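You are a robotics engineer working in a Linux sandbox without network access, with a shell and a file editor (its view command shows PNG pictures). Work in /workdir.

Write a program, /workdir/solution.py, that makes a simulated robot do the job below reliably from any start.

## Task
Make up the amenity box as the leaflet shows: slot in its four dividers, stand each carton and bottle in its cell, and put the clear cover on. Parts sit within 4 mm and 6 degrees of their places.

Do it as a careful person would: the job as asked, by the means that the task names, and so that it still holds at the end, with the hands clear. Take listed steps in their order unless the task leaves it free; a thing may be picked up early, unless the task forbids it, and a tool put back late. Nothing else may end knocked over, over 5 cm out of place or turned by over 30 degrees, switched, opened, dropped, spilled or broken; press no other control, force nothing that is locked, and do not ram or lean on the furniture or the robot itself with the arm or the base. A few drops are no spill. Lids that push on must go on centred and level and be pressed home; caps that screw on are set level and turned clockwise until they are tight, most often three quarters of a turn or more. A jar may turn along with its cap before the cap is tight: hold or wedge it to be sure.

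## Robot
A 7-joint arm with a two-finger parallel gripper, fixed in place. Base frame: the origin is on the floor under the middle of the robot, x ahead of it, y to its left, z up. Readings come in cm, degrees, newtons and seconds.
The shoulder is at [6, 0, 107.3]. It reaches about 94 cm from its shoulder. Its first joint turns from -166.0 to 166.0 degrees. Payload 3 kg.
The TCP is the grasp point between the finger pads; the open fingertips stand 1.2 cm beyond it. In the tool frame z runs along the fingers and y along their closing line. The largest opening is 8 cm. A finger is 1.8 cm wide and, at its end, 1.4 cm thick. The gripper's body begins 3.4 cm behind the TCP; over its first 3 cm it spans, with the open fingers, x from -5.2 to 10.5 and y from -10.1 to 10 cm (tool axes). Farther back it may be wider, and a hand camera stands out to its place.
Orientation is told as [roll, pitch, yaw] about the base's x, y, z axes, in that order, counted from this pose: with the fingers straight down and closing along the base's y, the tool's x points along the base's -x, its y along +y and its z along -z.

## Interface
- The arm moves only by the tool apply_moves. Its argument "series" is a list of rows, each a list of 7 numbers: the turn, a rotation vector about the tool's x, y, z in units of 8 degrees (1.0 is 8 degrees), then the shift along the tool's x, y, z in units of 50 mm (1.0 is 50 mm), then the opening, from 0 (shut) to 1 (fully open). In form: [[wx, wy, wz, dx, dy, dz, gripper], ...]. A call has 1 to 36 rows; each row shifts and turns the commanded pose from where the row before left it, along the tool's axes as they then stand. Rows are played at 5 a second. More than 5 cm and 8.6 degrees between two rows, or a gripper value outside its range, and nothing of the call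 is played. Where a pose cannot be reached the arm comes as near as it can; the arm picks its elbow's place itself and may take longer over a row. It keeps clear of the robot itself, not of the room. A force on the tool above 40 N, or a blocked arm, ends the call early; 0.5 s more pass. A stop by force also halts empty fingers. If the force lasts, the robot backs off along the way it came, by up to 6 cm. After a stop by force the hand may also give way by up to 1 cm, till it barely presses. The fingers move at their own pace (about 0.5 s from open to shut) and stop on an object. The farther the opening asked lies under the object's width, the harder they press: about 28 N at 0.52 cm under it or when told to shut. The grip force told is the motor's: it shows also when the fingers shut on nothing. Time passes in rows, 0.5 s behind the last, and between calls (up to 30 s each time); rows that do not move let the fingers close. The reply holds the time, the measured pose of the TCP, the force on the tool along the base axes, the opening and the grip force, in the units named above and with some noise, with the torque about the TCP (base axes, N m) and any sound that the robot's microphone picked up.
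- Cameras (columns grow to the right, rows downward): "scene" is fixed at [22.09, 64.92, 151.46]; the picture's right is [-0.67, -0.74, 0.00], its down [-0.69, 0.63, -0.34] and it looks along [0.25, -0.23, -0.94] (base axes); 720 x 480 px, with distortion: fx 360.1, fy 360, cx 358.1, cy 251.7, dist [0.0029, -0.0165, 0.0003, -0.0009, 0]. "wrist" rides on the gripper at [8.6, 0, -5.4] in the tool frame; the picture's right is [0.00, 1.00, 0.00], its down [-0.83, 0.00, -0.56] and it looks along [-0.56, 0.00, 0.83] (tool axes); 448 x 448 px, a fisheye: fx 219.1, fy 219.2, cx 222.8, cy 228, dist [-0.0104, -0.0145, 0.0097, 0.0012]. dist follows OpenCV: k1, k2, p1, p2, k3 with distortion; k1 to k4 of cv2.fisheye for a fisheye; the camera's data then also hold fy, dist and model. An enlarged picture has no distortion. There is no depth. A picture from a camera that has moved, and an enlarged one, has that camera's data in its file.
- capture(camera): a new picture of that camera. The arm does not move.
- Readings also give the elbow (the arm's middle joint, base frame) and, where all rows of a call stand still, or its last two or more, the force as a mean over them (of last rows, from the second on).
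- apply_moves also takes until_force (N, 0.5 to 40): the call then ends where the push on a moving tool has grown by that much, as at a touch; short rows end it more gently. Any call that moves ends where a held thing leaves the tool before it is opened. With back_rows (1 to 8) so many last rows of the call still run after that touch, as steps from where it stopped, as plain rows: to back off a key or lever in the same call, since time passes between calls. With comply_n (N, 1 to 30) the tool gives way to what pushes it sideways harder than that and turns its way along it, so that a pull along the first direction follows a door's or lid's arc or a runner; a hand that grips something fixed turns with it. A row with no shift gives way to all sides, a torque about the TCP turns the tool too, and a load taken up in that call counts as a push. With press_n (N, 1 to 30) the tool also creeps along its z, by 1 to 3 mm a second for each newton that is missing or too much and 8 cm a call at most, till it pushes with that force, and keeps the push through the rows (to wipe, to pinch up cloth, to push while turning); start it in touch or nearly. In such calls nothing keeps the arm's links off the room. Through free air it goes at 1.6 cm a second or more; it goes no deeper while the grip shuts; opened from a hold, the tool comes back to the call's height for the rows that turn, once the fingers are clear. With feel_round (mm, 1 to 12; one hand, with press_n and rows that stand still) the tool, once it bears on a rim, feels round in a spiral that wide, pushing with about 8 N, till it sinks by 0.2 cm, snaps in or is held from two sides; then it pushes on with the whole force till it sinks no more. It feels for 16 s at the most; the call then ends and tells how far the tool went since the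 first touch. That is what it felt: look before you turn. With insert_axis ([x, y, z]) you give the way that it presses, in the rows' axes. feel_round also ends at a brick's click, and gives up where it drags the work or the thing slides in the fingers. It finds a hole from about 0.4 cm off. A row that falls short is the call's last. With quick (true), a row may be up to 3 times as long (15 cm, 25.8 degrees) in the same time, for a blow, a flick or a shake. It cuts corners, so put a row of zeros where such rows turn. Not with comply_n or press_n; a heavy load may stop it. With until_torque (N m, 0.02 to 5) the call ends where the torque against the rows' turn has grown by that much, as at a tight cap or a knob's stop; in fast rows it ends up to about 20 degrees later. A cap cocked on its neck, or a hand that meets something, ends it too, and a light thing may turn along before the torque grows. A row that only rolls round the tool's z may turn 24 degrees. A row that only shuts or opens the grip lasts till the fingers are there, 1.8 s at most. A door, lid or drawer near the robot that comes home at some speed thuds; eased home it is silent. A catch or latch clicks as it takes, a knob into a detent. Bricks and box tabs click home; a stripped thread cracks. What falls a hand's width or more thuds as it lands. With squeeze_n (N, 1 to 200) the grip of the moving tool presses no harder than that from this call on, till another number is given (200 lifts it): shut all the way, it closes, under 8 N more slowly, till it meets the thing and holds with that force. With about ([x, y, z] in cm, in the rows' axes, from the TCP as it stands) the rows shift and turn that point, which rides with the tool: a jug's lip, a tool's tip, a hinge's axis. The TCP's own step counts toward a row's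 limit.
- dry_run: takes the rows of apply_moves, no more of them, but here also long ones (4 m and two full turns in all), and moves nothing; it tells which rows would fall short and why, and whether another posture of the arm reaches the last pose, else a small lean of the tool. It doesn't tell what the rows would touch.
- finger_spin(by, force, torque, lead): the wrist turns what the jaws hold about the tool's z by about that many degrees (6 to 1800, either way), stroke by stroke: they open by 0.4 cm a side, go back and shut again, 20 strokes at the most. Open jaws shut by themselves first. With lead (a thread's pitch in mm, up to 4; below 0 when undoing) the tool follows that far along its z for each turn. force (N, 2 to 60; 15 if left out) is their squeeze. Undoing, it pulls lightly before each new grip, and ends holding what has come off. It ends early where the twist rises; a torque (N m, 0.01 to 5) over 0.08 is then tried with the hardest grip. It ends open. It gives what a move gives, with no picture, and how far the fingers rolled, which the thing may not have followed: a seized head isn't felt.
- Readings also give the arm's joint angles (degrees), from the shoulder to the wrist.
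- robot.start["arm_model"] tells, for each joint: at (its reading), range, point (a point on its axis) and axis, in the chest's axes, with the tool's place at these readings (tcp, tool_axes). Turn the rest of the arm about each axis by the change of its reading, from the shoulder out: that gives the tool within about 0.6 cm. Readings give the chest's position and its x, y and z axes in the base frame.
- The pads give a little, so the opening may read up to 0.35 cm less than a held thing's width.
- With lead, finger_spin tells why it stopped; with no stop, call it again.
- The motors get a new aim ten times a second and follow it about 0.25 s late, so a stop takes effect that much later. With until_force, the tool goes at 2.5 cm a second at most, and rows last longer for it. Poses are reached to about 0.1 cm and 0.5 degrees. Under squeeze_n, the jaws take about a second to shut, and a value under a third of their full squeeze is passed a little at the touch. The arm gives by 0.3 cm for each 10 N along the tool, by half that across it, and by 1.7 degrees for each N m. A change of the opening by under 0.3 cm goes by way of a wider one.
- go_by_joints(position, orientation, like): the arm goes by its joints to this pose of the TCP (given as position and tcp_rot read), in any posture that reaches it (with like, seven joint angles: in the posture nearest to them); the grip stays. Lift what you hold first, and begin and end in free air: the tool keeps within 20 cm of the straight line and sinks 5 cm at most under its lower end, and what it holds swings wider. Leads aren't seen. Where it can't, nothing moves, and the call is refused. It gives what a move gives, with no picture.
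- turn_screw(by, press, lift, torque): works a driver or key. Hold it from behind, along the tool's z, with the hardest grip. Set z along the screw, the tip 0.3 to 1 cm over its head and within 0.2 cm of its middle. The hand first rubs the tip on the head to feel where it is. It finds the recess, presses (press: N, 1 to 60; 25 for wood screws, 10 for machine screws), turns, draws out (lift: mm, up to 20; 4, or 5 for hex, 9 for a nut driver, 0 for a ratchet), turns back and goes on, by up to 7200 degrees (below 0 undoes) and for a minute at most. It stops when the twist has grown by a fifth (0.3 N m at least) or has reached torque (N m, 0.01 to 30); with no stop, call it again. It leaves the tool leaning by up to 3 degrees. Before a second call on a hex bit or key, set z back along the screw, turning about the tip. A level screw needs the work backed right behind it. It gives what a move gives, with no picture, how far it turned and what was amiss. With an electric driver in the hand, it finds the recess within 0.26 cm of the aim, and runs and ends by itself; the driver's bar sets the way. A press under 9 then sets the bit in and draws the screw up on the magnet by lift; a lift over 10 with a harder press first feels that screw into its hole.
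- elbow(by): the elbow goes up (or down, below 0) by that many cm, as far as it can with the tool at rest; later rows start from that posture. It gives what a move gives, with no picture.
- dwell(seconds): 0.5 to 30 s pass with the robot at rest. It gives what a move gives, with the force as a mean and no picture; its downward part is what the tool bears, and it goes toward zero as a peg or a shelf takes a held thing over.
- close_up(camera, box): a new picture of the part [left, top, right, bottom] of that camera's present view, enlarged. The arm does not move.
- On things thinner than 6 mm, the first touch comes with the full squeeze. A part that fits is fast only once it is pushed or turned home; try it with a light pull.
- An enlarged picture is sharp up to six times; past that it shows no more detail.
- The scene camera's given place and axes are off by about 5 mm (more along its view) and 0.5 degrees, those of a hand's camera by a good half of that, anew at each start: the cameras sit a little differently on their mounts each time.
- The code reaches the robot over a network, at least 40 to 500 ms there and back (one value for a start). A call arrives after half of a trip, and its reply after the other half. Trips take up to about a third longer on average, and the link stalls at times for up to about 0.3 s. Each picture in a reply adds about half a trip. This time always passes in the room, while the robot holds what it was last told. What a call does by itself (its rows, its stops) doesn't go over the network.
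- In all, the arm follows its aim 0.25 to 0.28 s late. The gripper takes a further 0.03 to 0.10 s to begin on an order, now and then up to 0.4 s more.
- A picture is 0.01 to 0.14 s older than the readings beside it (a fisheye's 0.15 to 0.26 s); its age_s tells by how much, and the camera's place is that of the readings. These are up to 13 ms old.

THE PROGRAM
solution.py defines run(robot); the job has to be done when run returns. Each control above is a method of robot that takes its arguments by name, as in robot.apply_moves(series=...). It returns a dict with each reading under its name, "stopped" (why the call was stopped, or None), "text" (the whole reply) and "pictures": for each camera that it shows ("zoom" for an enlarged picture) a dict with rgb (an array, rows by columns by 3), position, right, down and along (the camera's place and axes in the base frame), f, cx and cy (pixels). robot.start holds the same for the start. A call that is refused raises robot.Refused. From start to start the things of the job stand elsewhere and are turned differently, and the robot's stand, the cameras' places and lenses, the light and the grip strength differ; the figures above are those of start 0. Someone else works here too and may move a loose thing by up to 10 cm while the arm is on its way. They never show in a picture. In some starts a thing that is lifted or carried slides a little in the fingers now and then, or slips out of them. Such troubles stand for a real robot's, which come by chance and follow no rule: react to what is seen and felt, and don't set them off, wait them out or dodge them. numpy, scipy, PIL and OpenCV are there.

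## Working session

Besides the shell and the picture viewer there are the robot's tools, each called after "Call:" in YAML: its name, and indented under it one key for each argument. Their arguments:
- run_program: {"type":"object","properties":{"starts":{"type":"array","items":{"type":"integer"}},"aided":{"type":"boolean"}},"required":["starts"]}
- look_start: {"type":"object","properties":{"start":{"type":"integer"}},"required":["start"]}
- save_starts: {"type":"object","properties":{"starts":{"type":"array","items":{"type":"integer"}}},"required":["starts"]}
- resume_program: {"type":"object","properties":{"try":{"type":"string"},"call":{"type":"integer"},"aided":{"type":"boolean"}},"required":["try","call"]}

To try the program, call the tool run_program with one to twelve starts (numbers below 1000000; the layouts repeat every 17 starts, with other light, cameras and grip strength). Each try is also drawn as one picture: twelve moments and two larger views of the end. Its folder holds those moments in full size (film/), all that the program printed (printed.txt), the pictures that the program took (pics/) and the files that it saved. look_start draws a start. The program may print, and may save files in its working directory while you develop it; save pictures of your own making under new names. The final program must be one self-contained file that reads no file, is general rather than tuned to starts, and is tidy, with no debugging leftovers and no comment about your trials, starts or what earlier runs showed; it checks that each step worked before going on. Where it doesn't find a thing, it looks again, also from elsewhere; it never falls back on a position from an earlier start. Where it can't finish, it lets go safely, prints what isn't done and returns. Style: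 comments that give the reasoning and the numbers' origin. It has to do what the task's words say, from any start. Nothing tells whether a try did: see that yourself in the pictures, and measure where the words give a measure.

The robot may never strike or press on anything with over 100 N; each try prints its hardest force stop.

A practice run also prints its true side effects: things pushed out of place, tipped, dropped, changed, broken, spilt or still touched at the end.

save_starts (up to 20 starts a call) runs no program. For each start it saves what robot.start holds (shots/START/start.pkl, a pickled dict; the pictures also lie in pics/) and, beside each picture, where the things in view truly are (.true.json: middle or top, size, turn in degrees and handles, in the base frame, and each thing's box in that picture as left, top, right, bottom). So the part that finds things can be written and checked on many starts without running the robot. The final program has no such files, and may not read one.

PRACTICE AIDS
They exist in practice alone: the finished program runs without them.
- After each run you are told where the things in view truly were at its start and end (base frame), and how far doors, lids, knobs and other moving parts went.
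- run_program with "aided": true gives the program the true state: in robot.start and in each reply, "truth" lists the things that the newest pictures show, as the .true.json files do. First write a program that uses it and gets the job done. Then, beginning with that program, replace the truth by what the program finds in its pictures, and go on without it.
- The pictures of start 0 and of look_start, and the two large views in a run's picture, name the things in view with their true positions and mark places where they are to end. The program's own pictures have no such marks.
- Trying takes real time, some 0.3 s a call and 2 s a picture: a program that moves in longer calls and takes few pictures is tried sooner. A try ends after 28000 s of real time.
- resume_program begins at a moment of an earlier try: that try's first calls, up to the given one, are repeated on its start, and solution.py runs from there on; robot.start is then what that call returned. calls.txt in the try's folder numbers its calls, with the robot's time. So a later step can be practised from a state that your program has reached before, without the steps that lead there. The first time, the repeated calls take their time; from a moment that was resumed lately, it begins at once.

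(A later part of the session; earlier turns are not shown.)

```bash
cd /workdir; sed -n 1,620p solution.py
```

```text
"""Makes up the amenity box: four dividers, four cartons, two bottles and the clear cover, in the leaflet's order.

Everything is found with the wrist camera: roughly by colour, then exactly by fitting the edges of a model to
enlarged pictures. The slots and cells leave about 1 mm of play, so the camera's seat on the hand is measured
first, and the box and the part in the hand are measured again, in the same pictures, just before each insertion.

The job is a loop that takes the next step from whatever state things are in: find a thing that is lost, carry on
with the part in the hand, check a part that has gone in, or plan a new move. A part that slips, is moved or does
not sit right therefore needs no routine of its own: it counts as lost, is found again, and is regrasped till it
stands upright.
"""

import collections
import contextlib
import functools
import itertools

import cv2
import numpy as np
from scipy import ndimage
from scipy.optimize import least_squares
from scipy.spatial.transform import Rotation

# ----------------------------------------------------------------------------------------------
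# Poses: 4x4 matrices, lengths in cm, angles in degrees unless a name says otherwise.
# ----------------------------------------------------------------------------------------------

X, Y, Z = np.eye(3)
inverse = np.linalg.inv
rng = np.random.default_rng(0)


def pose(position=(0, 0, 0), axes=np.eye(3)):
    """One pose, or one for each row of positions."""
    T = np.zeros((*np.shape(position)[:-1], 4, 4))
    T[..., :3, :3], T[..., :3, 3], T[..., 3, 3] = axes, position, 1
    return T


def shift(x=0.0, y=0.0, z=0.0):
    return pose((x, y, z))


def turn(axis, degrees):
    return pose(axes=Rotation.from_rotvec(np.radians(degrees) * np.asarray(axis, float)).as_matrix())


def twist(v):
    """The pose for a shift v[:3] and a rotation vector v[3:] (radians)."""
    return pose(v[:3], cv2.Rodrigues(np.asarray(v[3:], float))[0])


def untwist(T):
    return np.r_[T[:3, 3], Rotation.from_matrix(T[:3, :3]).as_rotvec()]


def apply(T, points):
    """The points moved by the pose, or by each of many."""
    offset = T[:3, 3] if T.ndim == 2 else T[:, None, :3, 3]
    return np.asarray(points, float) @ np.swapaxes(T[..., :3, :3], -1, -2) + offset


def unit(v):
    return v / np.maximum(np.linalg.norm(v, axis=-1, keepdims=True), 1e-9)


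def wrap(degrees, period=360.0):
    return (degrees + period / 2) % period - period / 2


def heading(v):
    return np.degrees(np.arctan2(v[..., 1], v[..., 0]))


def angle(a, b):
    return float(np.degrees(np.arccos(np.clip(unit(np.asarray(a, float)) @ unit(np.asarray(b, float)), -1, 1))))


def gap(A, B):
    """Distance and angle between two poses."""
    v = untwist(inverse(A) @ B)
    return float(np.linalg.norm(v[:3])), float(np.degrees(np.linalg.norm(v[3:])))


def between(A, B, share):
    """The pose that far along the straight line and the shortest turn from A to B."""
    return A @ twist(share * untwist(inverse(A) @ B))


def spread(*axes):
    """All combinations of the given values, one to a row."""
    return np.stack(np.meshgrid(*axes, indexing="ij"), -1).reshape(-1, len(axes))


# ----------------------------------------------------------------------------------------------
# Shapes: solids made of blocks and of cylinders on their z axis, with sample points on the edges.
# ----------------------------------------------------------------------------------------------

def block(x, y, z):
    """A block from three ranges; a single number stands for a width centred on zero."""
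    return np.array([(-v / 2, v / 2) if np.isscalar(v) else sorted(v) for v in (x, y, z)], float).T


class Shape:
    ROUNDING = 0.05  # the radius of every edge, as measured in close-ups

    def __init__(self, blocks=(), cylinders=(), stripes=(), clear=False, floor=None, pitch=0.9):
        """cylinders: (radius, bottom, top); stripes: printed rectangles, as blocks without height;
        clear: the blocks hide nothing; floor: edges at this height are left out, since the contact
        shadow blurs them; pitch: the length of an edge's pieces."""
        self.blocks = np.array(blocks, float).reshape(-1, 2, 3)
        self.cylinders = list(cylinders)
        self.clear = clear
        round_hulls = [block(a * r, b * r, (z0, z1))
                       for r, z0, z1 in cylinders for a, b in ((2, 1), (1, 2), (1.6, 1.6))]
        self.hulls = np.array(list(self.blocks) + round_hulls)
        self.low, self.high = self.hulls[:, 0].min(0), self.hulls[:, 1].max(0)
        self.middle, self.size = (self.low + self.high) / 2, self.high - self.low
        self.corners = spread(*zip(self.low, self.high))
        self.lever = np.hypot(np.roll(self.size, 1), np.roll(self.size, 2)) / 2  # of its corners, about each axis
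        self.core = self.blocks[0].mean(0) if len(self.blocks) else self.middle  # the middle, ribs and knob aside
        rows = [row for b in self.blocks for row in self._block_edges(b, pitch)]
        rows += [row for c in cylinders for row in self._rims(*c)]
        rows = [r for r in rows if self._exposed(r[0], r[2], r[3]) and (floor is None or r[0][2] > floor + 0.01)]
        for low, high in stripes:
            for y in (low[1], high[1]):
                rows += [(np.array([x, y, high[2]]), X, Z, Z, half) for x, half in self._cuts(low[0], high[0], pitch)]
        self.point, self.tangent, self.face_a, self.face_b, self.half = map(np.array, zip(*rows))

    @staticmethod
    def _cuts(start, end, pitch):
        """Middles and half lengths of the pieces of an edge; its rounded ends are left out."""
        start, end = start + 0.08, end - 0.08
        n = max(1, round((end - start) / pitch))
        half = (end - start) / n / 2
        return [(start + (2 * i + 1) * half, half) for i in range(n)]

    def _block_edges(self, limits, pitch):
        for along in range(3):
            a, b = (along + 1) % 3, (along + 2) % 3
            for i, j in itertools.product((0, 1), repeat=2):
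                for place, half in self._cuts(*limits[:, along], pitch):
                    p = np.zeros(3)
                    p[[along, a, b]] = place, limits[i, a], limits[j, b]
                    yield p, np.eye(3)[along], np.eye(3)[a] * (2 * i - 1), np.eye(3)[b] * (2 * j - 1), half

    @staticmethod
    def _rims(radius, bottom, top, n=20):
        for a in np.arange(n) * 2 * np.pi / n:
            out = np.array([np.cos(a), np.sin(a), 0])
            for z, sign in ((bottom, -1), (top, 1)):
                yield radius * out + z * Z, np.cross(Z, out), out, sign * Z, 0.1 * radius

    def _exposed(self, p, a, b):
        """False for an edge that lies against another solid of the shape."""
        return not self.contains(p + 0.03 * np.array([a + b, a - b, b - a])).any()

    def contains(self, points, margin=0.0):
        p = points[:, None]
        inside = ((p > self.blocks[:, 0] - margin) & (p < self.blocks[:, 1] + margin)).all(2).any(1)
        for r, z0, z1 in self.cylinders:
            inside |= ((np.hypot(points[:, 0], points[:, 1]) < r + margin)
                       & (points[:, 2] > z0 - margin) & (points[:, 2] < z1 + margin))
        return inside

    def entry(self, eye, points, margin, opaque=False):
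        """How far along the rays from eye to the points (all in its frame) they meet the shape, grown by margin:
        1 at the point, and infinite if they miss. A clear shape's blocks count only if taken as opaque."""
        def slabs(blocks, rays):
            t0, t1 = ((blocks[:, i] + grow - eye) / rays[:, None] for i, grow in enumerate((-margin, margin)))
            return np.minimum(t0, t1).max(2), np.maximum(t0, t1).min(2)

        rays, first = points - eye, np.full(len(points), np.inf)
        rays = np.where(np.abs(rays) < 1e-9, 1e-9, rays)
        near = np.less(*slabs(np.array([[self.low, self.high]]), rays))[:, 0]
        rays = rays[near]
        spans = [slabs(self.blocks if opaque or not self.clear else self.blocks[:0], rays)]
        for r, z0, z1 in self.cylinders:
            a, b = (rays[:, :2] ** 2).sum(1), rays[:, :2] @ eye[:2]
            root = np.sqrt(np.maximum(b * b - a * (eye[:2] @ eye[:2] - (r + margin) ** 2), 0))
            enter, leave = slabs(block(99, 99, (z0, z1))[None], rays)
            spans.append((np.maximum(((-b - root) / a)[:, None], enter), np.minimum(((-b + root) / a)[:, None], leave)))
        enter, leave = map(np.hstack, zip(*spans))
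        first[near] = np.where((enter < leave) & (leave > 0), enter, np.inf).min(1)
        return first

    def hides(self, eye, points, margin):
        return self.entry(eye, points, margin) < 1

    def edges(self, eye):
        """Points, tangents and half lengths of the edge pieces that show from eye."""
        sight = unit(eye - self.point)
        see_a, see_b = (sight * self.face_a).sum(1), (sight * self.face_b).sum(1)
        # A rounded edge shows as a crease halfway round its fillet, or as an outline where the sight grazes it.
        middle = unit(self.face_a + self.face_b)
        graze = unit(np.cross(self.tangent, sight))
        graze *= np.sign((graze * middle).sum(1))[:, None]
        bulge = np.where(((see_a > 0) & (see_b > 0))[:, None], middle, graze)
        printed = (self.face_a * self.face_b).sum(1) > 0.5
        point = self.point + self.ROUNDING * (bulge - self.face_a - self.face_b) * ~printed[:, None]
        # The crease before a face that is barely seen would be mistaken for the outline just behind it.
        faint = (np.minimum(see_a, see_b) > 0) & (np.minimum(see_a, see_b) < 0.1)
        index = np.flatnonzero(self.clear | ((np.maximum(see_a, see_b) > 0) & ~faint))
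        point, tangent, half = [point[index]], [self.tangent[index]], [self.half[index]]
        reach = np.hypot(eye[0], eye[1])
        for r, z0, z1 in self.cylinders:
            if reach > 1.2 * r:
                for sign, (z, h) in itertools.product((1, -1), self._cuts(z0, z1, 0.4)):
                    a = np.arctan2(eye[1], eye[0]) + sign * np.arccos(r / reach)
                    point.append([[r * np.cos(a), r * np.sin(a), z]])
                    tangent.append([Z])
                    half.append([h])
        point, tangent, half = np.concatenate(point), np.concatenate(tangent), np.concatenate(half)
        shown = ~self.hides(eye, point, -self.ROUNDING * 0.9)
        return point[shown], tangent[shown], half[shown]


class Group:
    """Shapes that are fitted as one, given as (shape, pose) pairs; the first one's outline stands for them all."""

    def __init__(self, members):
        self.members, self.corners = members, members[0][0].corners

    def edges(self, eye):
        pieces = []
        for shape, T in self.members:
            point, tangent, half = shape.edges(apply(inverse(T), eye))
            point, shown = apply(T, point), np.ones(len(point), bool)
            for other, back in [(other, inverse(P)) for other, P in self.members if P is not T]:
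                shown &= ~other.hides(apply(back, eye), apply(back, point), 0.15)
            pieces.append((point[shown], tangent[shown] @ T[:3, :3].T, half[shown]))
        return map(np.concatenate, zip(*pieces))


# ----------------------------------------------------------------------------------------------
# The kit. Sizes were measured by fitting blocks to close-ups from many sides. Each part's frame
# has its origin under its middle, x along its length and z up.
# ----------------------------------------------------------------------------------------------

BASE, FLOOR, RIM = 1.0, 1.2, 3.4  # heights of the box's base plate, of the floor inside and of its walls
INNER_X, INNER_Y = 9.6, 4.0  # half its inner length and width; the front, with the short cells, is -y
WALL = 0.5
PLAIN_Y, GROOVED_Y = 1.73, -0.72  # slots of the long dividers
SHORT_XS = (-3.65, 3.05)  # slots of the short dividers
PARTITION_X = 6.5  # the low fixed wall between the bottles
SLOT, RIB = 0.47, 0.31  # width of a slot; width and depth of the ribs that form it
SHEET, SHEET_HEIGHT = 0.4, 3.2  # thickness and height of the dividers
RACK_FLOOR, CLIP_TOP = 0.6, 1.6
CLIPS = [shift(s * x, y, RACK_FLOOR) for x, y in ((7.0, 3.5), (7.0, 0.0), (5.0, -3.5)) for s in (1, -1)]
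TIP = 1.2  # how far the fingertips stand beyond the TCP
FULL_OPENING = 8.0


def rib_pair(middle):
    return [(middle + s * SLOT / 2, middle + s * (SLOT / 2 + RIB)) for s in (1, -1)]


def box_shape():
    up = (BASE, RIM)
    blocks = [block(22.9, 11.25, (0, BASE)), block(2 * INNER_X, 2 * INNER_Y, (BASE, FLOOR)),
              block((PARTITION_X - 0.15, PARTITION_X + 0.15), (-INNER_Y, -1.05), (BASE, 2.6))]
    for s in (1, -1):
        blocks.append(block(2 * (INNER_X + WALL), (s * INNER_Y, s * (INNER_Y + WALL)), up))
        blocks.append(block((s * INNER_X, s * (INNER_X + WALL)), 2 * INNER_Y, up))
        blocks += [block((s * INNER_X, s * (INNER_X - 0.3)), y, up) for y in rib_pair(PLAIN_Y) + rib_pair(GROOVED_Y)]
    blocks += [block(x, (-INNER_Y, 0.3 - INNER_Y), up) for middle in SHORT_XS for x in rib_pair(middle)]
    return Shape(blocks, floor=0)


def divider_shape(length, grooves=()):
    up = (0, SHEET_HEIGHT)
    ribs = [block(x, (-SHEET / 2 - 0.3, -SHEET / 2), up) for middle in grooves for x in rib_pair(middle)]
    return Shape([block(length, SHEET, up)] + ribs, pitch=min(0.6, length / 9))


def carton_shape(length, width, height):
    stripe = block(length, 0.18 * width, (height, height))
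    return Shape([block(length, width, (0, height))], stripes=[stripe], pitch=0.7)


def rack_shape():
    return Shape([block(20.0, 10.0, (0, RACK_FLOOR))]
                 + [block((x - 0.93, x + 0.93), (y + s * 0.26, y + s * 0.9), (RACK_FLOOR, CLIP_TOP))
                    for x, y, _ in (T[:3, 3] for T in CLIPS) for s in (1, -1)], floor=0)


BOX = box_shape()
PLAIN, GROOVED, SHORT = divider_shape(19.12), divider_shape(19.12, SHORT_XS), divider_shape(3.0)
DENTAL, SHOWER_CAP, SEWING_KIT = carton_shape(18.3, 1.8, 4.0), carton_shape(5.5, 2.3, 4.6), carton_shape(6.1, 2.3, 4.6)
CARTONS = DENTAL, SHOWER_CAP, SEWING_KIT
BOTTLE = Shape(cylinders=[(1.33, 0, 3.92), (1.05, 3.92, 5.9)])
COVER = Shape([block(21.0, 9.8, (0, 6.77))], [(0.66, 6.77, 7.63), (1.17, 7.63, 8.8)], clear=True)
RACK = rack_shape()
IN_RACK = [shift(x, y, RACK_FLOOR) for x, y in ((0, 3.5), (0, 0), (-5, -3.5), (5, -3.5))]  # the four dividers, in order
FULL_RACK = Shape([*RACK.blocks, *[b + T[:3, 3] for divider, T in zip((PLAIN, GROOVED, SHORT, SHORT), IN_RACK)
                                   for b in divider.blocks]], floor=0)
# An A3 board; its frame has the origin in the middle of its lower edge, z up the face and y into it.
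LEAFLET = Shape([block(42.0, (0, 0.3), (0, 29.7))], pitch=3.0)
LEAFLET_LEAN = 15.0
# What to keep clear of: 3 mm more in front for the doubt in its place, and its prop behind.
LEAFLET_BULK = np.array([block(42.6, (-0.3, 0.3), (0, 30)), block(20.0, (0, 12), (0, 22))])


def hand_blocks(opening):
    """The hand in the tool's frame, within the sizes given for it, as the scene camera shows it from the side:
< truncated lines 306-355 >
...wn"], picture["along"]]).T
        self.told = pose(picture["position"], Rotation.from_matrix(axes).as_matrix())
        self.focal = np.array([picture["f"], picture.get("fy", picture["f"])], float)
        self.centre = np.array([picture["cx"], picture["cy"]], float)
        self.model = picture.get("model")
        self.dist = np.asarray(picture.get("dist", ()), float)
        self.size = np.array(self.rgb.shape[1::-1])
        self.smooth = cv2.GaussianBlur(self.rgb.astype(np.float32) + 12, (0, 0), 0.7)  # 12 tames dark grain in ratios
        self.tint = np.log(self.smooth[..., ::2] / self.smooth[..., 1:2])

    @property
    def pose(self):
        return self.told @ self.mount.fix

    def pixels(self, points):
        """Pixels of points given in the camera's frame."""
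        xy, z = points[..., :2], points[..., 2:]
        if self.model == "fisheye":
            r = np.maximum(np.linalg.norm(xy, axis=-1, keepdims=True), 1e-9)
            a = np.minimum(np.arctan2(r, z), 1.5)
            xy = xy / r * a * np.polyval(np.r_[self.dist[::-1], 1], a * a)
        else:
            xy = xy / np.maximum(z, 1e-3)
            if self.model:
                k1, k2, p1, p2, k3 = self.dist
                r2 = np.minimum((xy ** 2).sum(-1, keepdims=True), 3.0)  # the polynomial folds back farther out
                xy = (xy * (1 + r2 * (k1 + r2 * (k2 + r2 * k3))) + r2 * [p2, p1]
                      + 2 * xy * (xy @ [p2, p1])[..., None])
        return xy * self.focal + self.centre

    def project(self, points):
        return self.pixels(apply(inverse(self.pose), points))

    def inside(self, pixels, border=2):
        ok = ((pixels >= border) & (pixels <= self.size - 1 - border)).all(-1)
        if self.model == "fisheye":  # the lens's picture is a disc that just fits the frame
            ok &= np.linalg.norm(pixels - self.size / 2, axis=-1) < self.size[0] / 2 - border
        return ok

    def sample(self, image, pixels):
        flat = pixels.reshape(-1, 2).astype(np.float32)
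        # remap takes no more than 32766 rows or columns
        grid = np.resize(flat, (-(-len(flat) // 512), 512, 2))
        out = cv2.remap(image, grid, None, cv2.INTER_LINEAR, borderMode=cv2.BORDER_REPLICATE)
        return out.reshape((-1,) + image.shape[2:])[:len(flat)].reshape(pixels.shape[:-1] + image.shape[2:])

    def likeness(self, colours, pixels):
        """From 0 to 1, how like one of the colours each pixel is."""
        tint = self.sample(self.tint, pixels) - self.mount.wood
        off = np.min([((tint - COLOURS[c][:2]) ** 2).sum(-1) / COLOURS[c][2] ** 2 for c in colours], 0)
        return 1 / (1 + off ** 2)

    def free(self):
        """A mask of the pixels that the hand leaves free, for when there are too many points to trace."""
        mask = np.ones(self.rgb.shape[:2], np.float32)
        if self.hand is not None:
            for low, high in hand_shape(round(self.opening, 1)).blocks:
                cuts = np.linspace(low[1], high[1], 9)  # in slices, as the fisheye bends long edges
                for ends in zip(cuts, cuts[1:]):
                    corners = spread((low[0], high[0]), ends, (max(low[2], -5), high[2]))
                    outline = self.project(apply(self.hand, corners))
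                    cv2.fillConvexPoly(mask, cv2.convexHull(np.clip(outline, -9000, 9000).astype(np.int32)), 0)
        return mask

    def shows(self, points, others=(), margin=0.1):
        """Which points are in the picture, and behind neither the hand nor the other (shape, pose) pairs."""
        eye = self.pose[:3, 3]
        ok = self.inside(self.project(points))
        solids = list(others)
        if self.hand is not None:
            solids.append((hand_shape(round(self.opening, 1)), self.hand))
        for shape, T in solids:
            back = inverse(T)
            ok[ok] = ~shape.hides(apply(back, eye), apply(back, points[ok]), margin)
        return ok


class Track:
    """The edges found in one view within reach (cm) of where a shape at pose T would show its own."""

    STEPS = 4  # candidate edges kept for each piece

    def __init__(self, view, shape, T, reach, others=(), colours=()):
        """colours: if given, an edge counts only where one of them shows within 5 pixels."""
        self.view = view
        to_camera = inverse(view.pose) @ T
        point, tangent, half = shape.edges(inverse(to_camera)[:3, 3])
        shown = view.shows(apply(T, point), others, 0.1 + reach / 4)
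        ends = [view.pixels(apply(to_camera, point + s * half[:, None] * tangent)) for s in (-1, 1)]
        length = np.linalg.norm(ends[1] - ends[0], axis=1)
        shown &= length > 1.0
        self.point, self.axis, self.count = point[shown], np.abs(tangent[shown]).argmax(1), int(shown.sum())
        if not self.count:
            return
        along = (ends[1] - ends[0])[shown]
        self.normal = unit(along[:, ::-1] * [1, -1])
        seen = apply(to_camera, self.point)
        middle = view.pixels(seen)
        self.base = (middle * self.normal).sum(1)
        self.scale = view.focal[0] / np.maximum(np.linalg.norm(seen, axis=1) if view.model else seen[:, 2], 1)
        # Profiles across each piece, averaged along it against the grain.
        self.span = int(np.clip(reach * np.median(self.scale), 3, 70)) + 2
        across = np.arange(-self.span, self.span + 1)
        grid = (middle[:, None, None] + across[:, None, None] * self.normal[:, None, None]
                + np.linspace(-0.4, 0.4, 5)[:, None] * along[:, None, None])
        profile = view.sample(view.smooth, grid).mean(2)
        slope = np.gradient(profile, axis=1)
        strength = np.linalg.norm(slope, axis=2) * view.inside(grid[:, :, 2])
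        left, mid, right = strength[:, :-2], strength[:, 1:-1], strength[:, 2:]
        # An edge is placed by its slope, but weighed by the slope's ratio to the brightness, which shadows leave alone.
        contrast = np.linalg.norm(slope / profile, axis=2)[:, 1:-1]
        peak = np.where((mid > left) & (mid >= right) & (left * right > 0), contrast, 0)
        if colours:
            beside = ndimage.maximum_filter1d(view.likeness(colours, grid[:, 1:-1, 2]), 11, axis=1)
            peak *= np.clip(2.5 * beside - 0.2, 0, 1)
        offset = across[1:-1] + 0.5 * (left - right) / np.minimum(left - 2 * mid + right, -1e-9)
        # 0.03 a pixel is about the weakest true edge (a wall's top against its side); grain stays under 0.01.
        self.ridge = peak ** 2 / (peak ** 2 + 0.03 ** 2)
        best = np.argsort(-peak, axis=1)[:, :self.STEPS]
        self.found = self.base[:, None] + np.take_along_axis(offset, best, 1)
        self.weight = np.take_along_axis(self.ridge * np.sqrt(peak / (peak.max(1, keepdims=True) + 1e-9)), best, 1)

    def across(self, to_camera):
        return (self.view.pixels(apply(to_camera, self.point)) * self.normal).sum(-1)

    def misses(self, across, blur):
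        """How far (pixels) each piece is from the edges within about blur (cm), how sure that is, and
        the spread that its miss is judged by."""
        sigma = np.hypot(blur * self.scale, 0.6)
        miss = self.found - across[:, None]
        like = self.weight * np.exp(-0.5 * (miss / sigma[:, None]) ** 2)
        total = like.sum(1)
        return (like * miss).sum(1) / (total + 1e-9), total / (total + 0.15), sigma

    def votes(self, moves, blur):
        """The summed strength of the edges that the pieces fall on, for many sets of moves (pixels) at once."""
        width = max(1.0, blur * np.median(self.scale))
        ridge = ndimage.grey_dilation(self.ridge, size=(1, 2 * int(width / 2) + 1))
        ridge = np.pad(ndimage.gaussian_filter1d(ridge, width / 2, axis=1), ((0, 0), (1, 1)))
        place = np.clip((moves + (self.span + 0.5)).astype(int), 0, ridge.shape[1] - 1)
        return ridge[np.arange(self.count), place].sum(1)


def linearise(tracks, placer, size):
    """Where the tracks' pieces show under the parameters x, as a function, and its slopes at zero;
    placer(x) gives each track's shape-to-camera pose."""
    def predict(x):
        return [t.across(T) for t, T in zip(tracks, placer(x))]

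    at = np.concatenate(predict(np.zeros(size)))
    return predict, np.stack([(np.concatenate(predict(1e-4 * e)) - at) / 1e-4 for e in np.eye(size)], 1)


def adjust(tracks, placer, prior, blurs, mean=0.0):
    """Gauss-Newton for the parameters under which the tracks' edges fit; they are expected within prior
    of mean. The edges are matched ever more narrowly, by blurs (cm). Returns the parameters and, for
    each piece, how surely it found an edge."""
    prior, x = np.maximum(prior, 1e-6), np.zeros(len(prior))
    predict, slopes = linearise(tracks, placer, len(x))
    for blur in np.repeat(blurs, 3):
        miss, sure, sigma = map(np.concatenate, zip(*[t.misses(a, blur) for t, a in zip(tracks, predict(x))]))
        weighted = slopes * (sure / sigma ** 2)[:, None]
        x += np.linalg.solve(weighted.T @ slopes + np.diag(prior ** -2), weighted.T @ miss + (mean - x) / prior ** 2)
    return x, sure


def fit(views, shape, T, spans, others=(), pivot=None, colours=(), slack=0.5):
    """The pose near T at which the shape's edges lie on those in the views, and the share of them that do:
    exactly zero if too few of them would be in sight.
    spans: how far it may be shifted (cm) along and turned (degrees) about the axes of pivot, a frame
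    that is the shape's own if left out. slack: how far it is expected to be off, as a share of the spans."""
    pivot = T if pivot is None else pivot
    held = inverse(pivot) @ T
    corners = apply(held, shape.corners)
    spans = np.r_[spans[:3], np.radians(spans[3:])]
    sways = spans * np.r_[1, 1, 1, [np.linalg.norm(np.cross(e, corners), axis=1).max() for e in (X, Y, Z)]]
    reach, at, share = max(0.3, np.linalg.norm(sways)), pivot, 0.0
    # A grid of poses first, since a shape's many parallel edges would trap a descent; then two descents.
    for reach, blurs in ((reach, None), (max(0.35, reach / 4), (0.1, 0.05)), (0.2, (0.04, 0.02))):
        tracks = [t for t in (Track(v, shape, at @ held, reach, others, colours) for v in views) if t.count]
        if sum(t.count for t in tracks) < 8:
            return T, 0.0
        cameras = [inverse(t.view.pose) @ at for t in tracks]

        def placer(x):
            return [camera @ twist(x) @ held for camera in cameras]

        if blurs:
            x, sure = adjust(tracks, placer, spans * slack, blurs, untwist(inverse(at) @ pivot))
            # The few pieces across a long thing say as much about its place as the many along it.
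            axes = np.concatenate([t.axis for t in tracks])
            share = float(np.average(sure, weights=np.bincount(axes)[axes] ** -0.5))
        else:
            step = 0.08
            while np.prod(2 * (sways // step) + 1) > 6000:
                step *= 1.15
            grid = spread(*[np.arange(-n, n + 1) * span / max(n, 1) for n, span in zip(sways // step, spans)])
            slopes = np.split(linearise(tracks, placer, 6)[1], np.cumsum([t.count for t in tracks]))
            x = grid[np.argmax(sum(t.votes(grid @ s.T, step) for t, s in zip(tracks, slopes)))]
        at = at @ twist(x)
    return at @ held, share


def refit(views, shape, T, narrow, wide, others=(), pivot=None):
    """As fit, for a shape that has most likely stayed put: the wide search has to fit clearly better to be believed."""
    near, far = (fit(views, shape, T, spans, others, pivot) for spans in (narrow, wide))
    return far if far[1] > near[1] + 0.05 else near


def support(views, shape, T, others=()):
    """The number of edge pieces that the views bear out at T, less those they don't. Unlike the share, it
    counts against a pose that turns away ribs or a stripe which do show."""
    tracks = [t for t in (Track(v, shape, T, 0.15, others) for v in views) if t.count]
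    return sum((t.misses(t.base, 0.02)[1] - 0.4).sum() for t in tracks)


# ----------------------------------------------------------------------------------------------
# Things, and the search for them by colour.
# ----------------------------------------------------------------------------------------------


class Thing:
    def __init__(self, name, shape, colours, spots=(), body=None, period=180, place=None, upright=np.eye(4)):
        """body: points that show one of its colours from wherever they are seen, by default a grid through
        its bulk; spots: more such (colours, points); period: the turn about z after which it looks the same;
        place: where it belongs, in the box's frame; upright: how it stands on level ground."""
        if body is None:
            inset = np.minimum(0.3, shape.size / 2.5)
            body = spread(*map(np.linspace, shape.low + inset, shape.high - inset, (7, 2, 2)))
        self.name, self.shape, self.colours, self.period = name, shape, colours, period
        self.marks = [(colours, body), *spots]
        self.place, self.upright = place, upright
        self.pose, self.lost = None, True  # where it was last seen, in the base frame, and whether that is in doubt
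        self.holder = None  # the rack or the box, if it stands in one
        self.packed = False

    def rests(self):
        """The ways it can lie on level ground, each with the number of regrasps from there to upright. A regrasp
        turns it by a right angle about the jaws' closing line, so a long part gets off its side by way of its end."""
        if self.place is None or self.shape is COVER:
            return [(0, self.upright)]
        side = 1 + (self.shape.size[0] > FULL_OPENING)
        tilts = [(0, np.eye(4)), (1, turn(Y, -90)), (2 * (self.shape not in (PLAIN, SHORT)), turn(X, 180))]
        if self.shape is not BOTTLE:  # which is always taken to lie with its x axis up
            tilts += [(side, turn(X, 90)), (side, turn(X, -90)), (1, turn(Y, 90))]
        return [(rank, self.grounded(T)) for rank, T in tilts]

    def grounded(self, T):
        """The pose turned as T is, in which it touches the ground with its middle over the origin."""
        T = pose(axes=T[:3, :3]) @ shift(*-self.shape.core)
        return shift(z=-apply(T, self.shape.corners)[:, 2].min()) @ T

    def turned(self, T, how):
        return T @ shift(*self.shape.core) @ how @ shift(*-self.shape.core)

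    def alike(self, T):
        """The poses in which it looks just as it does at T."""
        flips = [np.eye(4)] + [turn(X, 180)] * (self.shape in (PLAIN, SHORT))
        return [self.turned(T, turn(Z, yaw) @ flip) for yaw in range(0, 360, self.period or 15) for flip in flips]

    def lookalikes(self, T):
        """Poses in which it fills about the same space as at T."""
        if self.shape is COVER:
            return [T]
        turns = [np.eye(4), turn(X, 180)] + [turn(Y, 180), turn(Z, 180)] * (self.shape is GROOVED)
```

```bash
cd /workdir; ls runs/047_start332 runs/047_start332/film; cat runs/047_start332/printed.txt
```

```text
runs/047_start332:
calls.txt
film
film.png
pics
printed.txt
solution.py

runs/047_start332/film:
00_0s.png
01_30s.png
02_84s.png
03_108s.png
04_145s.png
05_184s.png
06_245s.png
07_308s.png
08_384s.png
09_478s.png
10_596s.png
11_741s.png
Setback: the cover is no longer where it was
Setback: there is no way to take hold of the cover
Setback: there is no way to take hold of the cover
Setback: there is no way to take hold of the cover
Setback: there is no way to take hold of the cover
Not in place: cover.
```

```bash
cd /workdir; cat src/60_plan.py
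```

```text
# ----------------------------------------------------------------------------------------------
# Choosing a grasp that suits both where a part is and where it is to go.
# ----------------------------------------------------------------------------------------------

LET_GO = 0.8  # how much the jaws open to let go
# A finger is too thick for the gap beside a carton, so a carton is let go once it is well inside its cell,
# and slides the rest of the way: this far at the most.
MAX_SLIDE = 1.8
MAX_BERTH = 81.0  # from the shoulder: as far as the fingers reach pointing straight down
HAND_CORNERS = np.concatenate([spread(*b.T) for b in hand_blocks(0)])

# tool: the tool's pose in the part's frame. span, width: the most and the least that the part may measure between
# the pads, which differ if they meet it askew. thin: the fingertips have to feel for what the part lies on.
Grasp = collections.namedtuple("Grasp", "tool span width thin cost")
# A place to put a part: in the box, in the rack, or (with no holder) on the dresser.
Berth = collections.namedtuple("Berth", "cost pose holder")
Move = collections.namedtuple("Move", "part grasp opening berth")


@contextlib.contextmanager
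def supposing(things, **state):
    """Changes what is known of the things while a plan is tried out."""
    before = [dict(vars(t)) for t in things]
    for thing in things:
        vars(thing).update(state)
    try:
        yield
    finally:
        for thing, was in zip(things, before):
            vars(thing).update(was)


def withdrawn(T, by):
    """The tool's pose T moved up along its pads."""
    return pose(by * unit(Z - T[:3, 1] * T[2, 1])) @ T


def holds(shape):
    """Where a shape can be held: a frame with z toward the hand and y the jaws' closing line, the shape's
    width there, how far the fingers have room below the frame, and a cost."""
    if shape.cylinders:
        room = 1.4 if shape is BOTTLE else 1.7  # the bottle's rounded shoulder begins 1.5 cm under its top
        for yaw in range(0, 360, 15):  # by the cap or knob; the camera sees past the cover only if that hangs crosswise
            cost = 3 * abs(np.cos(np.radians(yaw))) * (shape is COVER)
            yield turn(Z, yaw) @ shift(z=shape.high[2]), 2 * shape.cylinders[-1][0], room, cost
        if shape is BOTTLE:  # from the side, with the pads over its axis: across its body or its cap, or end to end
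            (body, _, _), (cap, _, length) = shape.cylinders
            ways = (2.7, 0, 2 * body, 0.1), (5.5, 0, 2 * cap, 0.8), (length / 2, 90, length, 3)
            for yaw, (z, spin, width, cost), side in itertools.product(range(0, 360, 15), ways, (0, 180)):
                yield turn(Z, yaw) @ shift(0.6, 0, z) @ turn(Y, 90) @ turn(Z, spin + side), width, 0.6 + body, cost
        return
    low, high = shape.blocks[0]
    for up, across in itertools.product((X, Y, Z, -X, -Y, -Z), repeat=2):
        axes = np.c_[np.cross(across, up), across, up]
        length, width, height = (high - low) @ np.abs(axes)
        if not across @ up and width < FULL_OPENING - 1.5:
            end = max(length / 2 - (0.6 if shape is SHORT else 1.2), 0)  # the pads stay on it, or nearly
            for offset in {s * min(step, end) for step in np.arange(0, 10, 1.5) for s in (1, -1)}:
                unseen = length / 2 + offset > 10.8  # its end would lie past the camera's view
                cost = np.hypot(offset, max(0, height - 5) / 2) / 3 + width / 2 + 2 * unseen
                yield pose(shape.core, axes) @ shift(offset, 0, height / 2), width, height, cost


def only_pads_touch(shape, grasp):
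    """Not the hand's body, nor a finger a rib or the bottle's shoulder, even if the hand lands 2.5 mm off."""
    hand = hand_blocks(grasp.span + 0.4) + block(0.5, 0, 0.5)
    return Obstacles([(shape.hulls, np.eye(4))]).clearance(hand, grasp.tool, 0.1) > 0


@functools.lru_cache(maxsize=None)
def square_grasps(shape):
    """The pads lie flat on the part, and the hand may pitch in the plane between them. The fingertips reach
    1.5 cm down the part, the height of the pads, or 1.1 where the hand has to stay higher."""
    stances = [(1.5, 0), (1.1, 0)] + [(1.5 + p / 300, s * p) for p in (10, 20, 30, 37, 45, 53, 60) for s in (1, -1)]
    grasps = []
    for (top, width, height, cost), (depth, pitch) in itertools.product(holds(shape), stances):
        dip = TIP * np.cos(np.radians(pitch)) + 0.9 * abs(np.sin(np.radians(pitch)))  # of the fingers' lowest corner
        tool = top @ tool_pose(max(TIP - depth, dip + 0.12 - height) * Z, 0, pitch * Y)
        grasps.append(Grasp(tool, width, width, height < 1, cost + (depth < 1.5)))
    return [grasp for grasp in grasps if only_pads_touch(shape, grasp)]


def uprightness(hands):
    """For each pose of the hand, the cosine of its lean, and the height of its lowest corner."""
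    return -hands[..., 2, 2], hands[..., 2, 3] + (hands[..., 2, :3] @ HAND_CORNERS.T).min(-1)


def turning_tools(part, rank, rest):
    """The tool's best few poses for taking the part from a rest of that rank, so as to set it down in a better one."""
    grasps = square_grasps(part.shape)
    tools = np.array([grasp.tool for grasp in grasps])
    down, lowest = uprightness(np.array([rest, *[T for other, T in part.rests() if other < rank]])[:, None] @ tools)
    ease = down * (lowest > -0.1)
    return tools[np.argsort([grasp.cost / 30 for grasp in grasps] - np.minimum(ease[0], ease[1:].max(0)))[:6]]


def random_tools(part, count):
    """Poses of the tool in the part's frame: from above, leaning by up to 40 degrees each way, the pads inside it."""
    low, high = part.shape.blocks[0]
    yaws = heading(footing(part.pose)[:3, 0]) + 90 * rng.integers(4, size=count)
    yaws += rng.uniform(-45, 45, count) * rng.integers(2, size=count)
    leans = rng.uniform(-40, 40, (count, 3)) * (rng.random((count, 3)) < [0.6, 0.6, 0])
    turns = Rotation.from_rotvec(yaws[:, None] * Z, degrees=True) * Rotation.from_rotvec(leans, degrees=True)
    axes = part.pose[:3, :3].T @ turns.as_matrix() @ DOWN
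    return pose(rng.uniform(low, high, (count, 3)) - rng.random((count, 1)) * axes[:, :, 2], axes)


def rough_grasps(shape, tools):
    """For a block that is too far off or too hemmed in to be taken squarely: those of the tool's poses in which
    the pads would meet opposite faces of it. The jaws then either turn it square or hold it askew."""
    half, every = np.diff(shape.blocks[0], axis=0)[0] / 2, np.arange(len(tools))
    axes, places = tools[:, :3, :3], tools[:, :3, 3] - shape.core
    # Lines from pad to pad, kept 2 mm inside their outline; the first and last to meet the block give the contacts.
    pad = spread(np.linspace(-0.7, 0.7, 6), [0], np.linspace(-0.5, TIP - 0.2, 7))
    starts = places[:, None] + pad @ axes.transpose(0, 2, 1)
    way = axes[:, :, 1] + 1e-9
    t0, t1 = ((limit - starts) / way[:, None] for limit in (-half, half))
    enter, leave = np.minimum(t0, t1).max(2), np.maximum(t0, t1).min(2)
    hit = enter < leave
    first, last = np.where(hit, enter, 99).argmin(1), np.where(hit, leave, -99).argmax(1)
    enter, leave = enter[every, first], leave[every, last]
    chords = starts[every, last] - starts[every, first] + (leave - enter)[:, None] * way
    askew = np.degrees(np.arccos(np.minimum(1, (np.abs(way) * (np.abs(chords) > 1.7 * half)).max(1))))
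    places += (enter + leave)[:, None] / 2 * way
    costs = askew / 5 + 3 * (1 - hit.mean(1)) + np.linalg.norm(places, axis=1) / 3
    spans, width = leave - enter + 0.2, 2 * half.min()
    return [Grasp(pose(places[i] + shape.core, axes[i]), spans[i], width, width < 1, costs[i])
            for i in np.flatnonzero((hit.sum(1) > 3) & (askew < 60) & (spans < FULL_OPENING - 1.3))]


class Planner(Bench):
    spoilt = ()  # poses of the hand at which something went wrong

    def strain(self, hands, slide=0.0):
        """For each pose of the hand, a cost for leaning and for nearing the arm's limits there or over it. It is
        infinite beyond those, more than slide deep in the dresser, and where the wrist would come down to the
        dresser: with a lean over 72 degrees, or the fingers pointing more outward than down."""
        arm, (down, lowest) = self.arm, uprightness(hands)
        outward = (hands[..., :2, 2] * unit(hands[..., :2, 3] - arm.shoulder[:2])).sum(-1)
        lean = np.degrees(np.arccos(np.clip(down, -1, 1)))
        # The lean's cost grows faster than the lean, so that a regrasp's right angle is shared between its two ends.
        cost = (lean / 30 + (lean / 36) ** 2 + ((arm.spin(hands) - np.mean(SPIN_RANGE)) / 140) ** 4
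                + np.maximum(0, arm.stretch(hands) - MAX_STRETCH + 2) / 2)
        for T in self.spoilt:  # within about 1 cm and 6 degrees
            cost = cost + 4 * (np.abs(hands - T) < [0.1, 0.1, 0.1, 1.0]).all((-2, -1))
        allowed = (lean < 72) & (outward < down + 0.02) & (lowest + slide > self.ground)
        return np.where(allowed & arm.reaches(hands) & arm.reaches(raised(hands, 8)), cost, np.inf)

    def room(self, obstacles, T, opening):
        """The hand's clearance on the way down to T; the last 2 mm are left to the sense of touch."""
        return obstacles.clearance(hand_blocks(opening), [withdrawn(T, z) for z in (0.2, 1.5, 4, 7)])

    def slide_for(self, obstacles, T, width, most):
        """How far over T the hand has to let go so as to touch nothing; infinite if that is more than most."""
        for slide in np.arange(0, most + 0.01, 0.15):
            if obstacles.clearance(hand_blocks(width + LET_GO), raised(T, slide), 0.2) > 0.1:
                return slide if self.room(obstacles, raised(T, slide), width + LET_GO) > 0.1 else np.inf
        return np.inf

    def takes(self, part, options, least=0.2, count=500):
        """Up to count (cost, grasp, opening) with which the hand gets round the part where it is, with the least
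        clearance given, cheapest first."""
        obstacles, takes = self.obstacles(part), []
        loose = Obstacles(self.solids(part, self.box, self.rack))
        hands = part.pose @ np.reshape([grasp.tool for grasp in options], (-1, 4, 4))
        costs = self.strain(hands) + [grasp.cost for grasp in options]
        for i in np.argsort(costs)[:np.isfinite(costs).sum()]:
            grasp = options[i]
            if obstacles.clearance(hand_blocks(grasp.span + 0.7), withdrawn(hands[i], 0.2), 0.2) < least:
                continue
            if grasp.span > grasp.width:  # a rough grasp has yet to show that the jaws close on nothing else
                jaws = block(1.8, grasp.span, (-0.6, TIP))[None]
                if not (only_pads_touch(part.shape, grasp) and loose.clearance(jaws, hands[i]) > 0.1):
                    continue
            for tightness, play in enumerate((1.8, 1.2, 0.7)):
                opening = min(grasp.span + play, FULL_OPENING)
                room = self.room(obstacles, hands[i], opening)
                if room > least:
                    takes.append((costs[i] + tightness + 2 * max(0, 0.9 - room), grasp, opening))
                    break
            if len(takes) == count:
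                break
        return sorted(takes, key=lambda take: take[0])

    def rough_takes(self, part):
        """As takes, by rough grasps. They are drawn at random, and then again round the best so far."""
        obstacles, takes = self.obstacles(part), []
        for _ in range(4):
            if takes:
                noise = rng.normal(0, [0.5, 0, 0.25, 0.05, 0.08, 0.08], (2000, 6))
                tools = np.array([grasp.tool for _, grasp, _ in takes[:30]])
                tools = tools[rng.integers(len(tools), size=len(noise))]
                tools = tools @ pose(noise[:, :3], Rotation.from_rotvec(noise[:, 3:]).as_matrix())
            else:
                tools = random_tools(part, 200000)
            hands = part.pose @ tools
            sunk = self.ground + 0.02 - uprightness(hands)[1]
            hands[:, 2, 3] += np.maximum(sunk, 0)
            hands = hands[(sunk < 1.5) & np.isfinite(self.strain(hands))]
            # The hand's body rules out most of them, and is quickly tested: it does not change with the opening.
            clear = [some[obstacles.gaps(hand_blocks(0)[:-4], raised(some, 0.2), 0.2) > 0.1]
                     for some in np.array_split(hands, 100) if len(some)]
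            grasps = rough_grasps(part.shape, inverse(part.pose) @ np.concatenate([hands[:0], *clear])[:10000])
            takes = sorted(takes + self.takes(part, grasps, 0.1, 60), key=lambda take: take[0])
        return takes

    def choose(self, part, takes, berths):
        """The cheapest Move, or None. The costs only add up, so a pair is dropped as soon as it cannot win."""
        obstacles, best, least = self.obstacles(part), None, np.inf
        poses, prices = np.array([berth.pose for berth in berths]), np.array([berth.cost for berth in berths])
        for taking, grasp, opening in takes if berths else ():
            hands, most = poses @ grasp.tool, 0.3 if grasp.span == grasp.width else 1.0
            costs = taking + prices + self.strain(hands, most)
            for i in np.argsort(costs)[:40]:
                if costs[i] >= least:
                    break
                slide = MAX_SLIDE if berths[i].holder is self.box else most
                cost = costs[i] + 1.5 * self.slide_for(obstacles, hands[i], grasp.span, slide)
                if cost < least:
                    best, least = Move(part, grasp, opening, berths[i]), cost
        return best

    def places(self, part):
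        """The part's place in the box, each way round that looks the same."""
        return [Berth(0, T, self.box) for T in part.alike(self.box.pose @ part.place)]

    def berths(self, part, rests, reserved=()):
        """Where the part can wait as in one of the (regrasps, pose) rests: in the rack's clips if it is thin enough,
        or on the dresser, well within reach and with room round it. reserved: more solids to stay clear of."""
        top, (length, depth) = self.top
        grid = top @ pose(spread(np.arange(-length, length, 2), np.arange(-depth, depth, 1.5), [0]))
        grid = grid[self.arm.polar(grid[:, :3, 3])[0] < MAX_BERTH]
        berths = []
        if self.box.lost:  # it has been moved by up to 10 cm
            reserved = [*reserved, (BOX.hulls[:1] + block(20, 20, (0, 6)), self.box.pose)]
        for (rank, rest), holder in itertools.product(rests, (self.rack, None)):
            corners = apply(rest, part.shape.corners)
            length, width, height = np.ptp(corners, axis=0)
            if holder and width < 1 and not holder.lost:
                spots = holder.pose @ (IN_RACK[:2] if length > FULL_OPENING else CLIPS)
            elif not holder and height < 12 * width:  # it stands as long as it is set down within 5 degrees
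                spots = np.concatenate([grid @ turn(Z, yaw) for yaw in range(0, 180, 15)])
                spots = spots[self.on_dresser(part.shape, spots @ rest, 2)]
            else:
                continue
            bulks = [(b if len(b) < 3 else np.array([[b.min((0, 1)), b.max((0, 1))]]), T)
                     for b, T in self.solids(part, holder)]
            obstacles = Obstacles([*bulks, *reserved])
            room = 8 + obstacles.gaps(np.array([[corners.min(0) - 8, corners.max(0) + 8]]), spots, 2)
            # The fingers want 2.5 cm of room, and a leaning hand all it can get. A clip has to be hit to 1 mm.
            way, radius = np.linalg.norm(spots[:, :3, 3] - part.pose[:3, 3], axis=1), self.arm.polar(spots[:, :3, 3])[0]
            costs = (3 + 4 * bool(holder) + way / 10 + np.maximum(0, radius - 75) / 2
                     + 3 * np.maximum(0, 2.5 - room) + rank * (7 - room / 3))
            drawn = np.argsort(costs + rng.exponential(6, len(costs)))  # mostly cheap ones, but from all over
            drawn = drawn[room[drawn] > 1.1][:600]
            poses = np.concatenate([spots[drawn] @ turn(Z, yaw) @ rest for yaw in (0, 180)])
            costs = np.tile(costs[drawn], 2)
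            if rank and len(poses):  # it will have to be turned from there
                hands = (poses[:, None] @ turning_tools(part, rank, rest)).reshape(-1, 4, 4)
                strain = np.where(obstacles.gaps(hand_blocks(0)[:-4], hands) > 0.8, self.strain(hands, 0.3), np.inf)
                costs += np.minimum(strain.reshape(len(poses), -1).min(1) / 2, 12)
            berths += [Berth(cost, T, holder) for cost, T in zip(costs, poses)]
        return berths

    def plan(self, part, stops=3, reserved=(), takes=None):
        """The first Move on a way into the box by as few stops as will do, and that many at the most; or None.
        With solids to get out of the way of, it is a move to a stop."""
        takes = takes or self.takes(part, square_grasps(part.shape))
        # In the hand a long divider shows only edge on, so the fit along its slots rests on its being taken up level.
        unsure = part.shape in (PLAIN, GROOVED) and abs(part.pose[2, 0]) > 0.03
        if not (reserved or unsure) and (move := self.choose(part, takes, self.places(part))):
            return move
        for later in range(stops if takes else 0):
            berths = self.berths(part, [rest for rest in part.rests() if rest[0] <= later], reserved)
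            for _ in range(4):
                if not (move := self.choose(part, takes, berths)):
                    break
                with supposing([part], pose=move.berth.pose, holder=None):
                    if (reserved and not later) or self.plan(part, later):
                        return move
                berths = [b for b in berths if not np.less(gap(b.pose, move.berth.pose), (6, 50)).all()]
        return None

    def plan_fishing(self, part):
        """A Move that lifts the part out by a rough grasp and lays it, just as it is, where there is room."""
        if part.shape.cylinders:
            return None
        rest = part.pose[2, 2] < 0.9, part.grounded(part.pose)
        return self.choose(part, self.rough_takes(part), self.berths(part, [rest]))

    def plan_way(self, solids, loose):
        """A Move that takes one of the loose parts out of the way of the solids, if any is in it."""
        room = Obstacles(solids).clearance
        for part in sorted(loose, key=lambda p: room(p.shape.hulls, p.pose)):
            if room(part.shape.hulls, part.pose) < 0.5:
                # The only other slot that takes the grooved divider is its own.
                if move := self.plan(part, 0) if part.shape is GROOVED else self.plan(part, 2, solids):
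                    return move
        return None

    def plan_clearing(self, part, planner):
        """A Move that clears the way for the one that the planner would make if no other loose part were near."""
        near = Obstacles([(part.shape.hulls, part.pose)]).clearance
        loose = [p for p in self.standing([part])
                 if p in self.parts and p.holder is not self.box and near(p.shape.hulls, p.pose, 12) < 12]
        with supposing(loose, lost=True):
            move = planner(part)
        return move and self.plan_way([(hand_blocks(move.opening), withdrawn(T @ move.grasp.tool, z))
                                       for T in (part.pose, move.berth.pose) for z in (0, 3)], loose)

    def plan_box_clearing(self):
        """A Move that clears the way for dragging the box, if it needs that."""
        loose = [p for p in self.standing() if p in self.parts and not p.holder]
        with supposing(loose, lost=True):
            drag = self.plan_dragging()
        if not drag:
            return None
        goal, tool, opening = drag
        hands = [(hand_blocks(opening), T @ tool) for T in (self.box.pose, goal)]
        return self.plan_way([(BOX.hulls[:1], goal), *hands], loose)

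    def next_move(self, part):
        if move := self.plan_box_clearing():
            return move
        for planner in (self.plan, self.plan_fishing):
            if move := planner(part) or self.plan_clearing(part, planner):
                return move
        part.lost = True
        raise Trouble(f"there is no way to take hold of the {part.name}")

    def roomier_box(self):
        """The least shift and turn of the box that lets the hand pass the leaflet at each place still to be filled;
        None if it passes already, or if nothing near is free. The box stays within 4 cm and 15 degrees."""
        leaflet = Obstacles([(LEAFLET_BULK, self.leaflet.pose)])
        others = Obstacles(self.solids(self.box, *[p for p in self.parts if p.holder is self.box]))
        hands = [[p.place @ tool_pose((0, 0, p.shape.high[2] - 0.3), yaw) for yaw in (0, 180)]
                 for p in self.parts if not p.packed and p.shape in (PLAIN, GROOVED, DENTAL)]
        moves = spread(np.arange(-3, 3.1, 0.5), np.arange(-4, 4.1, 0.5), np.arange(-15, 16, 5))
        costs = np.hypot(moves[:, 0], moves[:, 1]) + np.abs(moves[:, 2]) / 8
        for room in (0.8, 0.3):
            for x, y, yaw in moves[np.argsort(costs)]:
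                T = self.box.pose @ shift(x, y) @ turn(Z, yaw)
                stays = not any((x, y, yaw))
                least = 0.3 if stays else 0.3 + room / 2
                if all(max(leaflet.clearance(hand_blocks(3), T @ H) for H in pair) > least for pair in hands):
                    if stays:
                        return None
                    if np.hypot(x, y) <= 4 and self.on_dresser(BOX, T, 1) and others.clearance(BOX.hulls[:1], T) > room:
                        return T
        return None

    def plan_dragging(self):
        """If the box needs more room: where to, and the tool's pose on one of its long walls with the jaws' opening."""
        goal = self.roomier_box()
        if goal is None:
            return None
        contents = [p for p in self.parts if p.holder is self.box]
        obstacles = self.obstacles(self.box, *contents)
        inside = Obstacles([(p.shape.hulls, p.pose) for p in contents] + [(BOX.hulls[:2], self.box.pose)])
        tools = [tool_pose((x, side * (INNER_Y + WALL / 2), RIM - 0.3), yaw)
                 for x in (0, -1.5, 1, -6.5, 4.8) for side in (-1, 1) for yaw in (0, 180)]  # clear of the ribs
        for opening in (WALL + 1.4, WALL + 0.7):
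            for tool in sorted(tools, key=lambda tool: self.strain(self.box.pose @ tool) + abs(tool[0, 3]) / 3):
                hands = self.box.pose @ tool, goal @ tool
                if (all(self.strain(T) < np.inf and self.room(obstacles, T, opening) > 0.3 for T in hands)
                        and self.room(inside, hands[0], opening) > 0.2):
                    return goal, tool, opening
        return None
```

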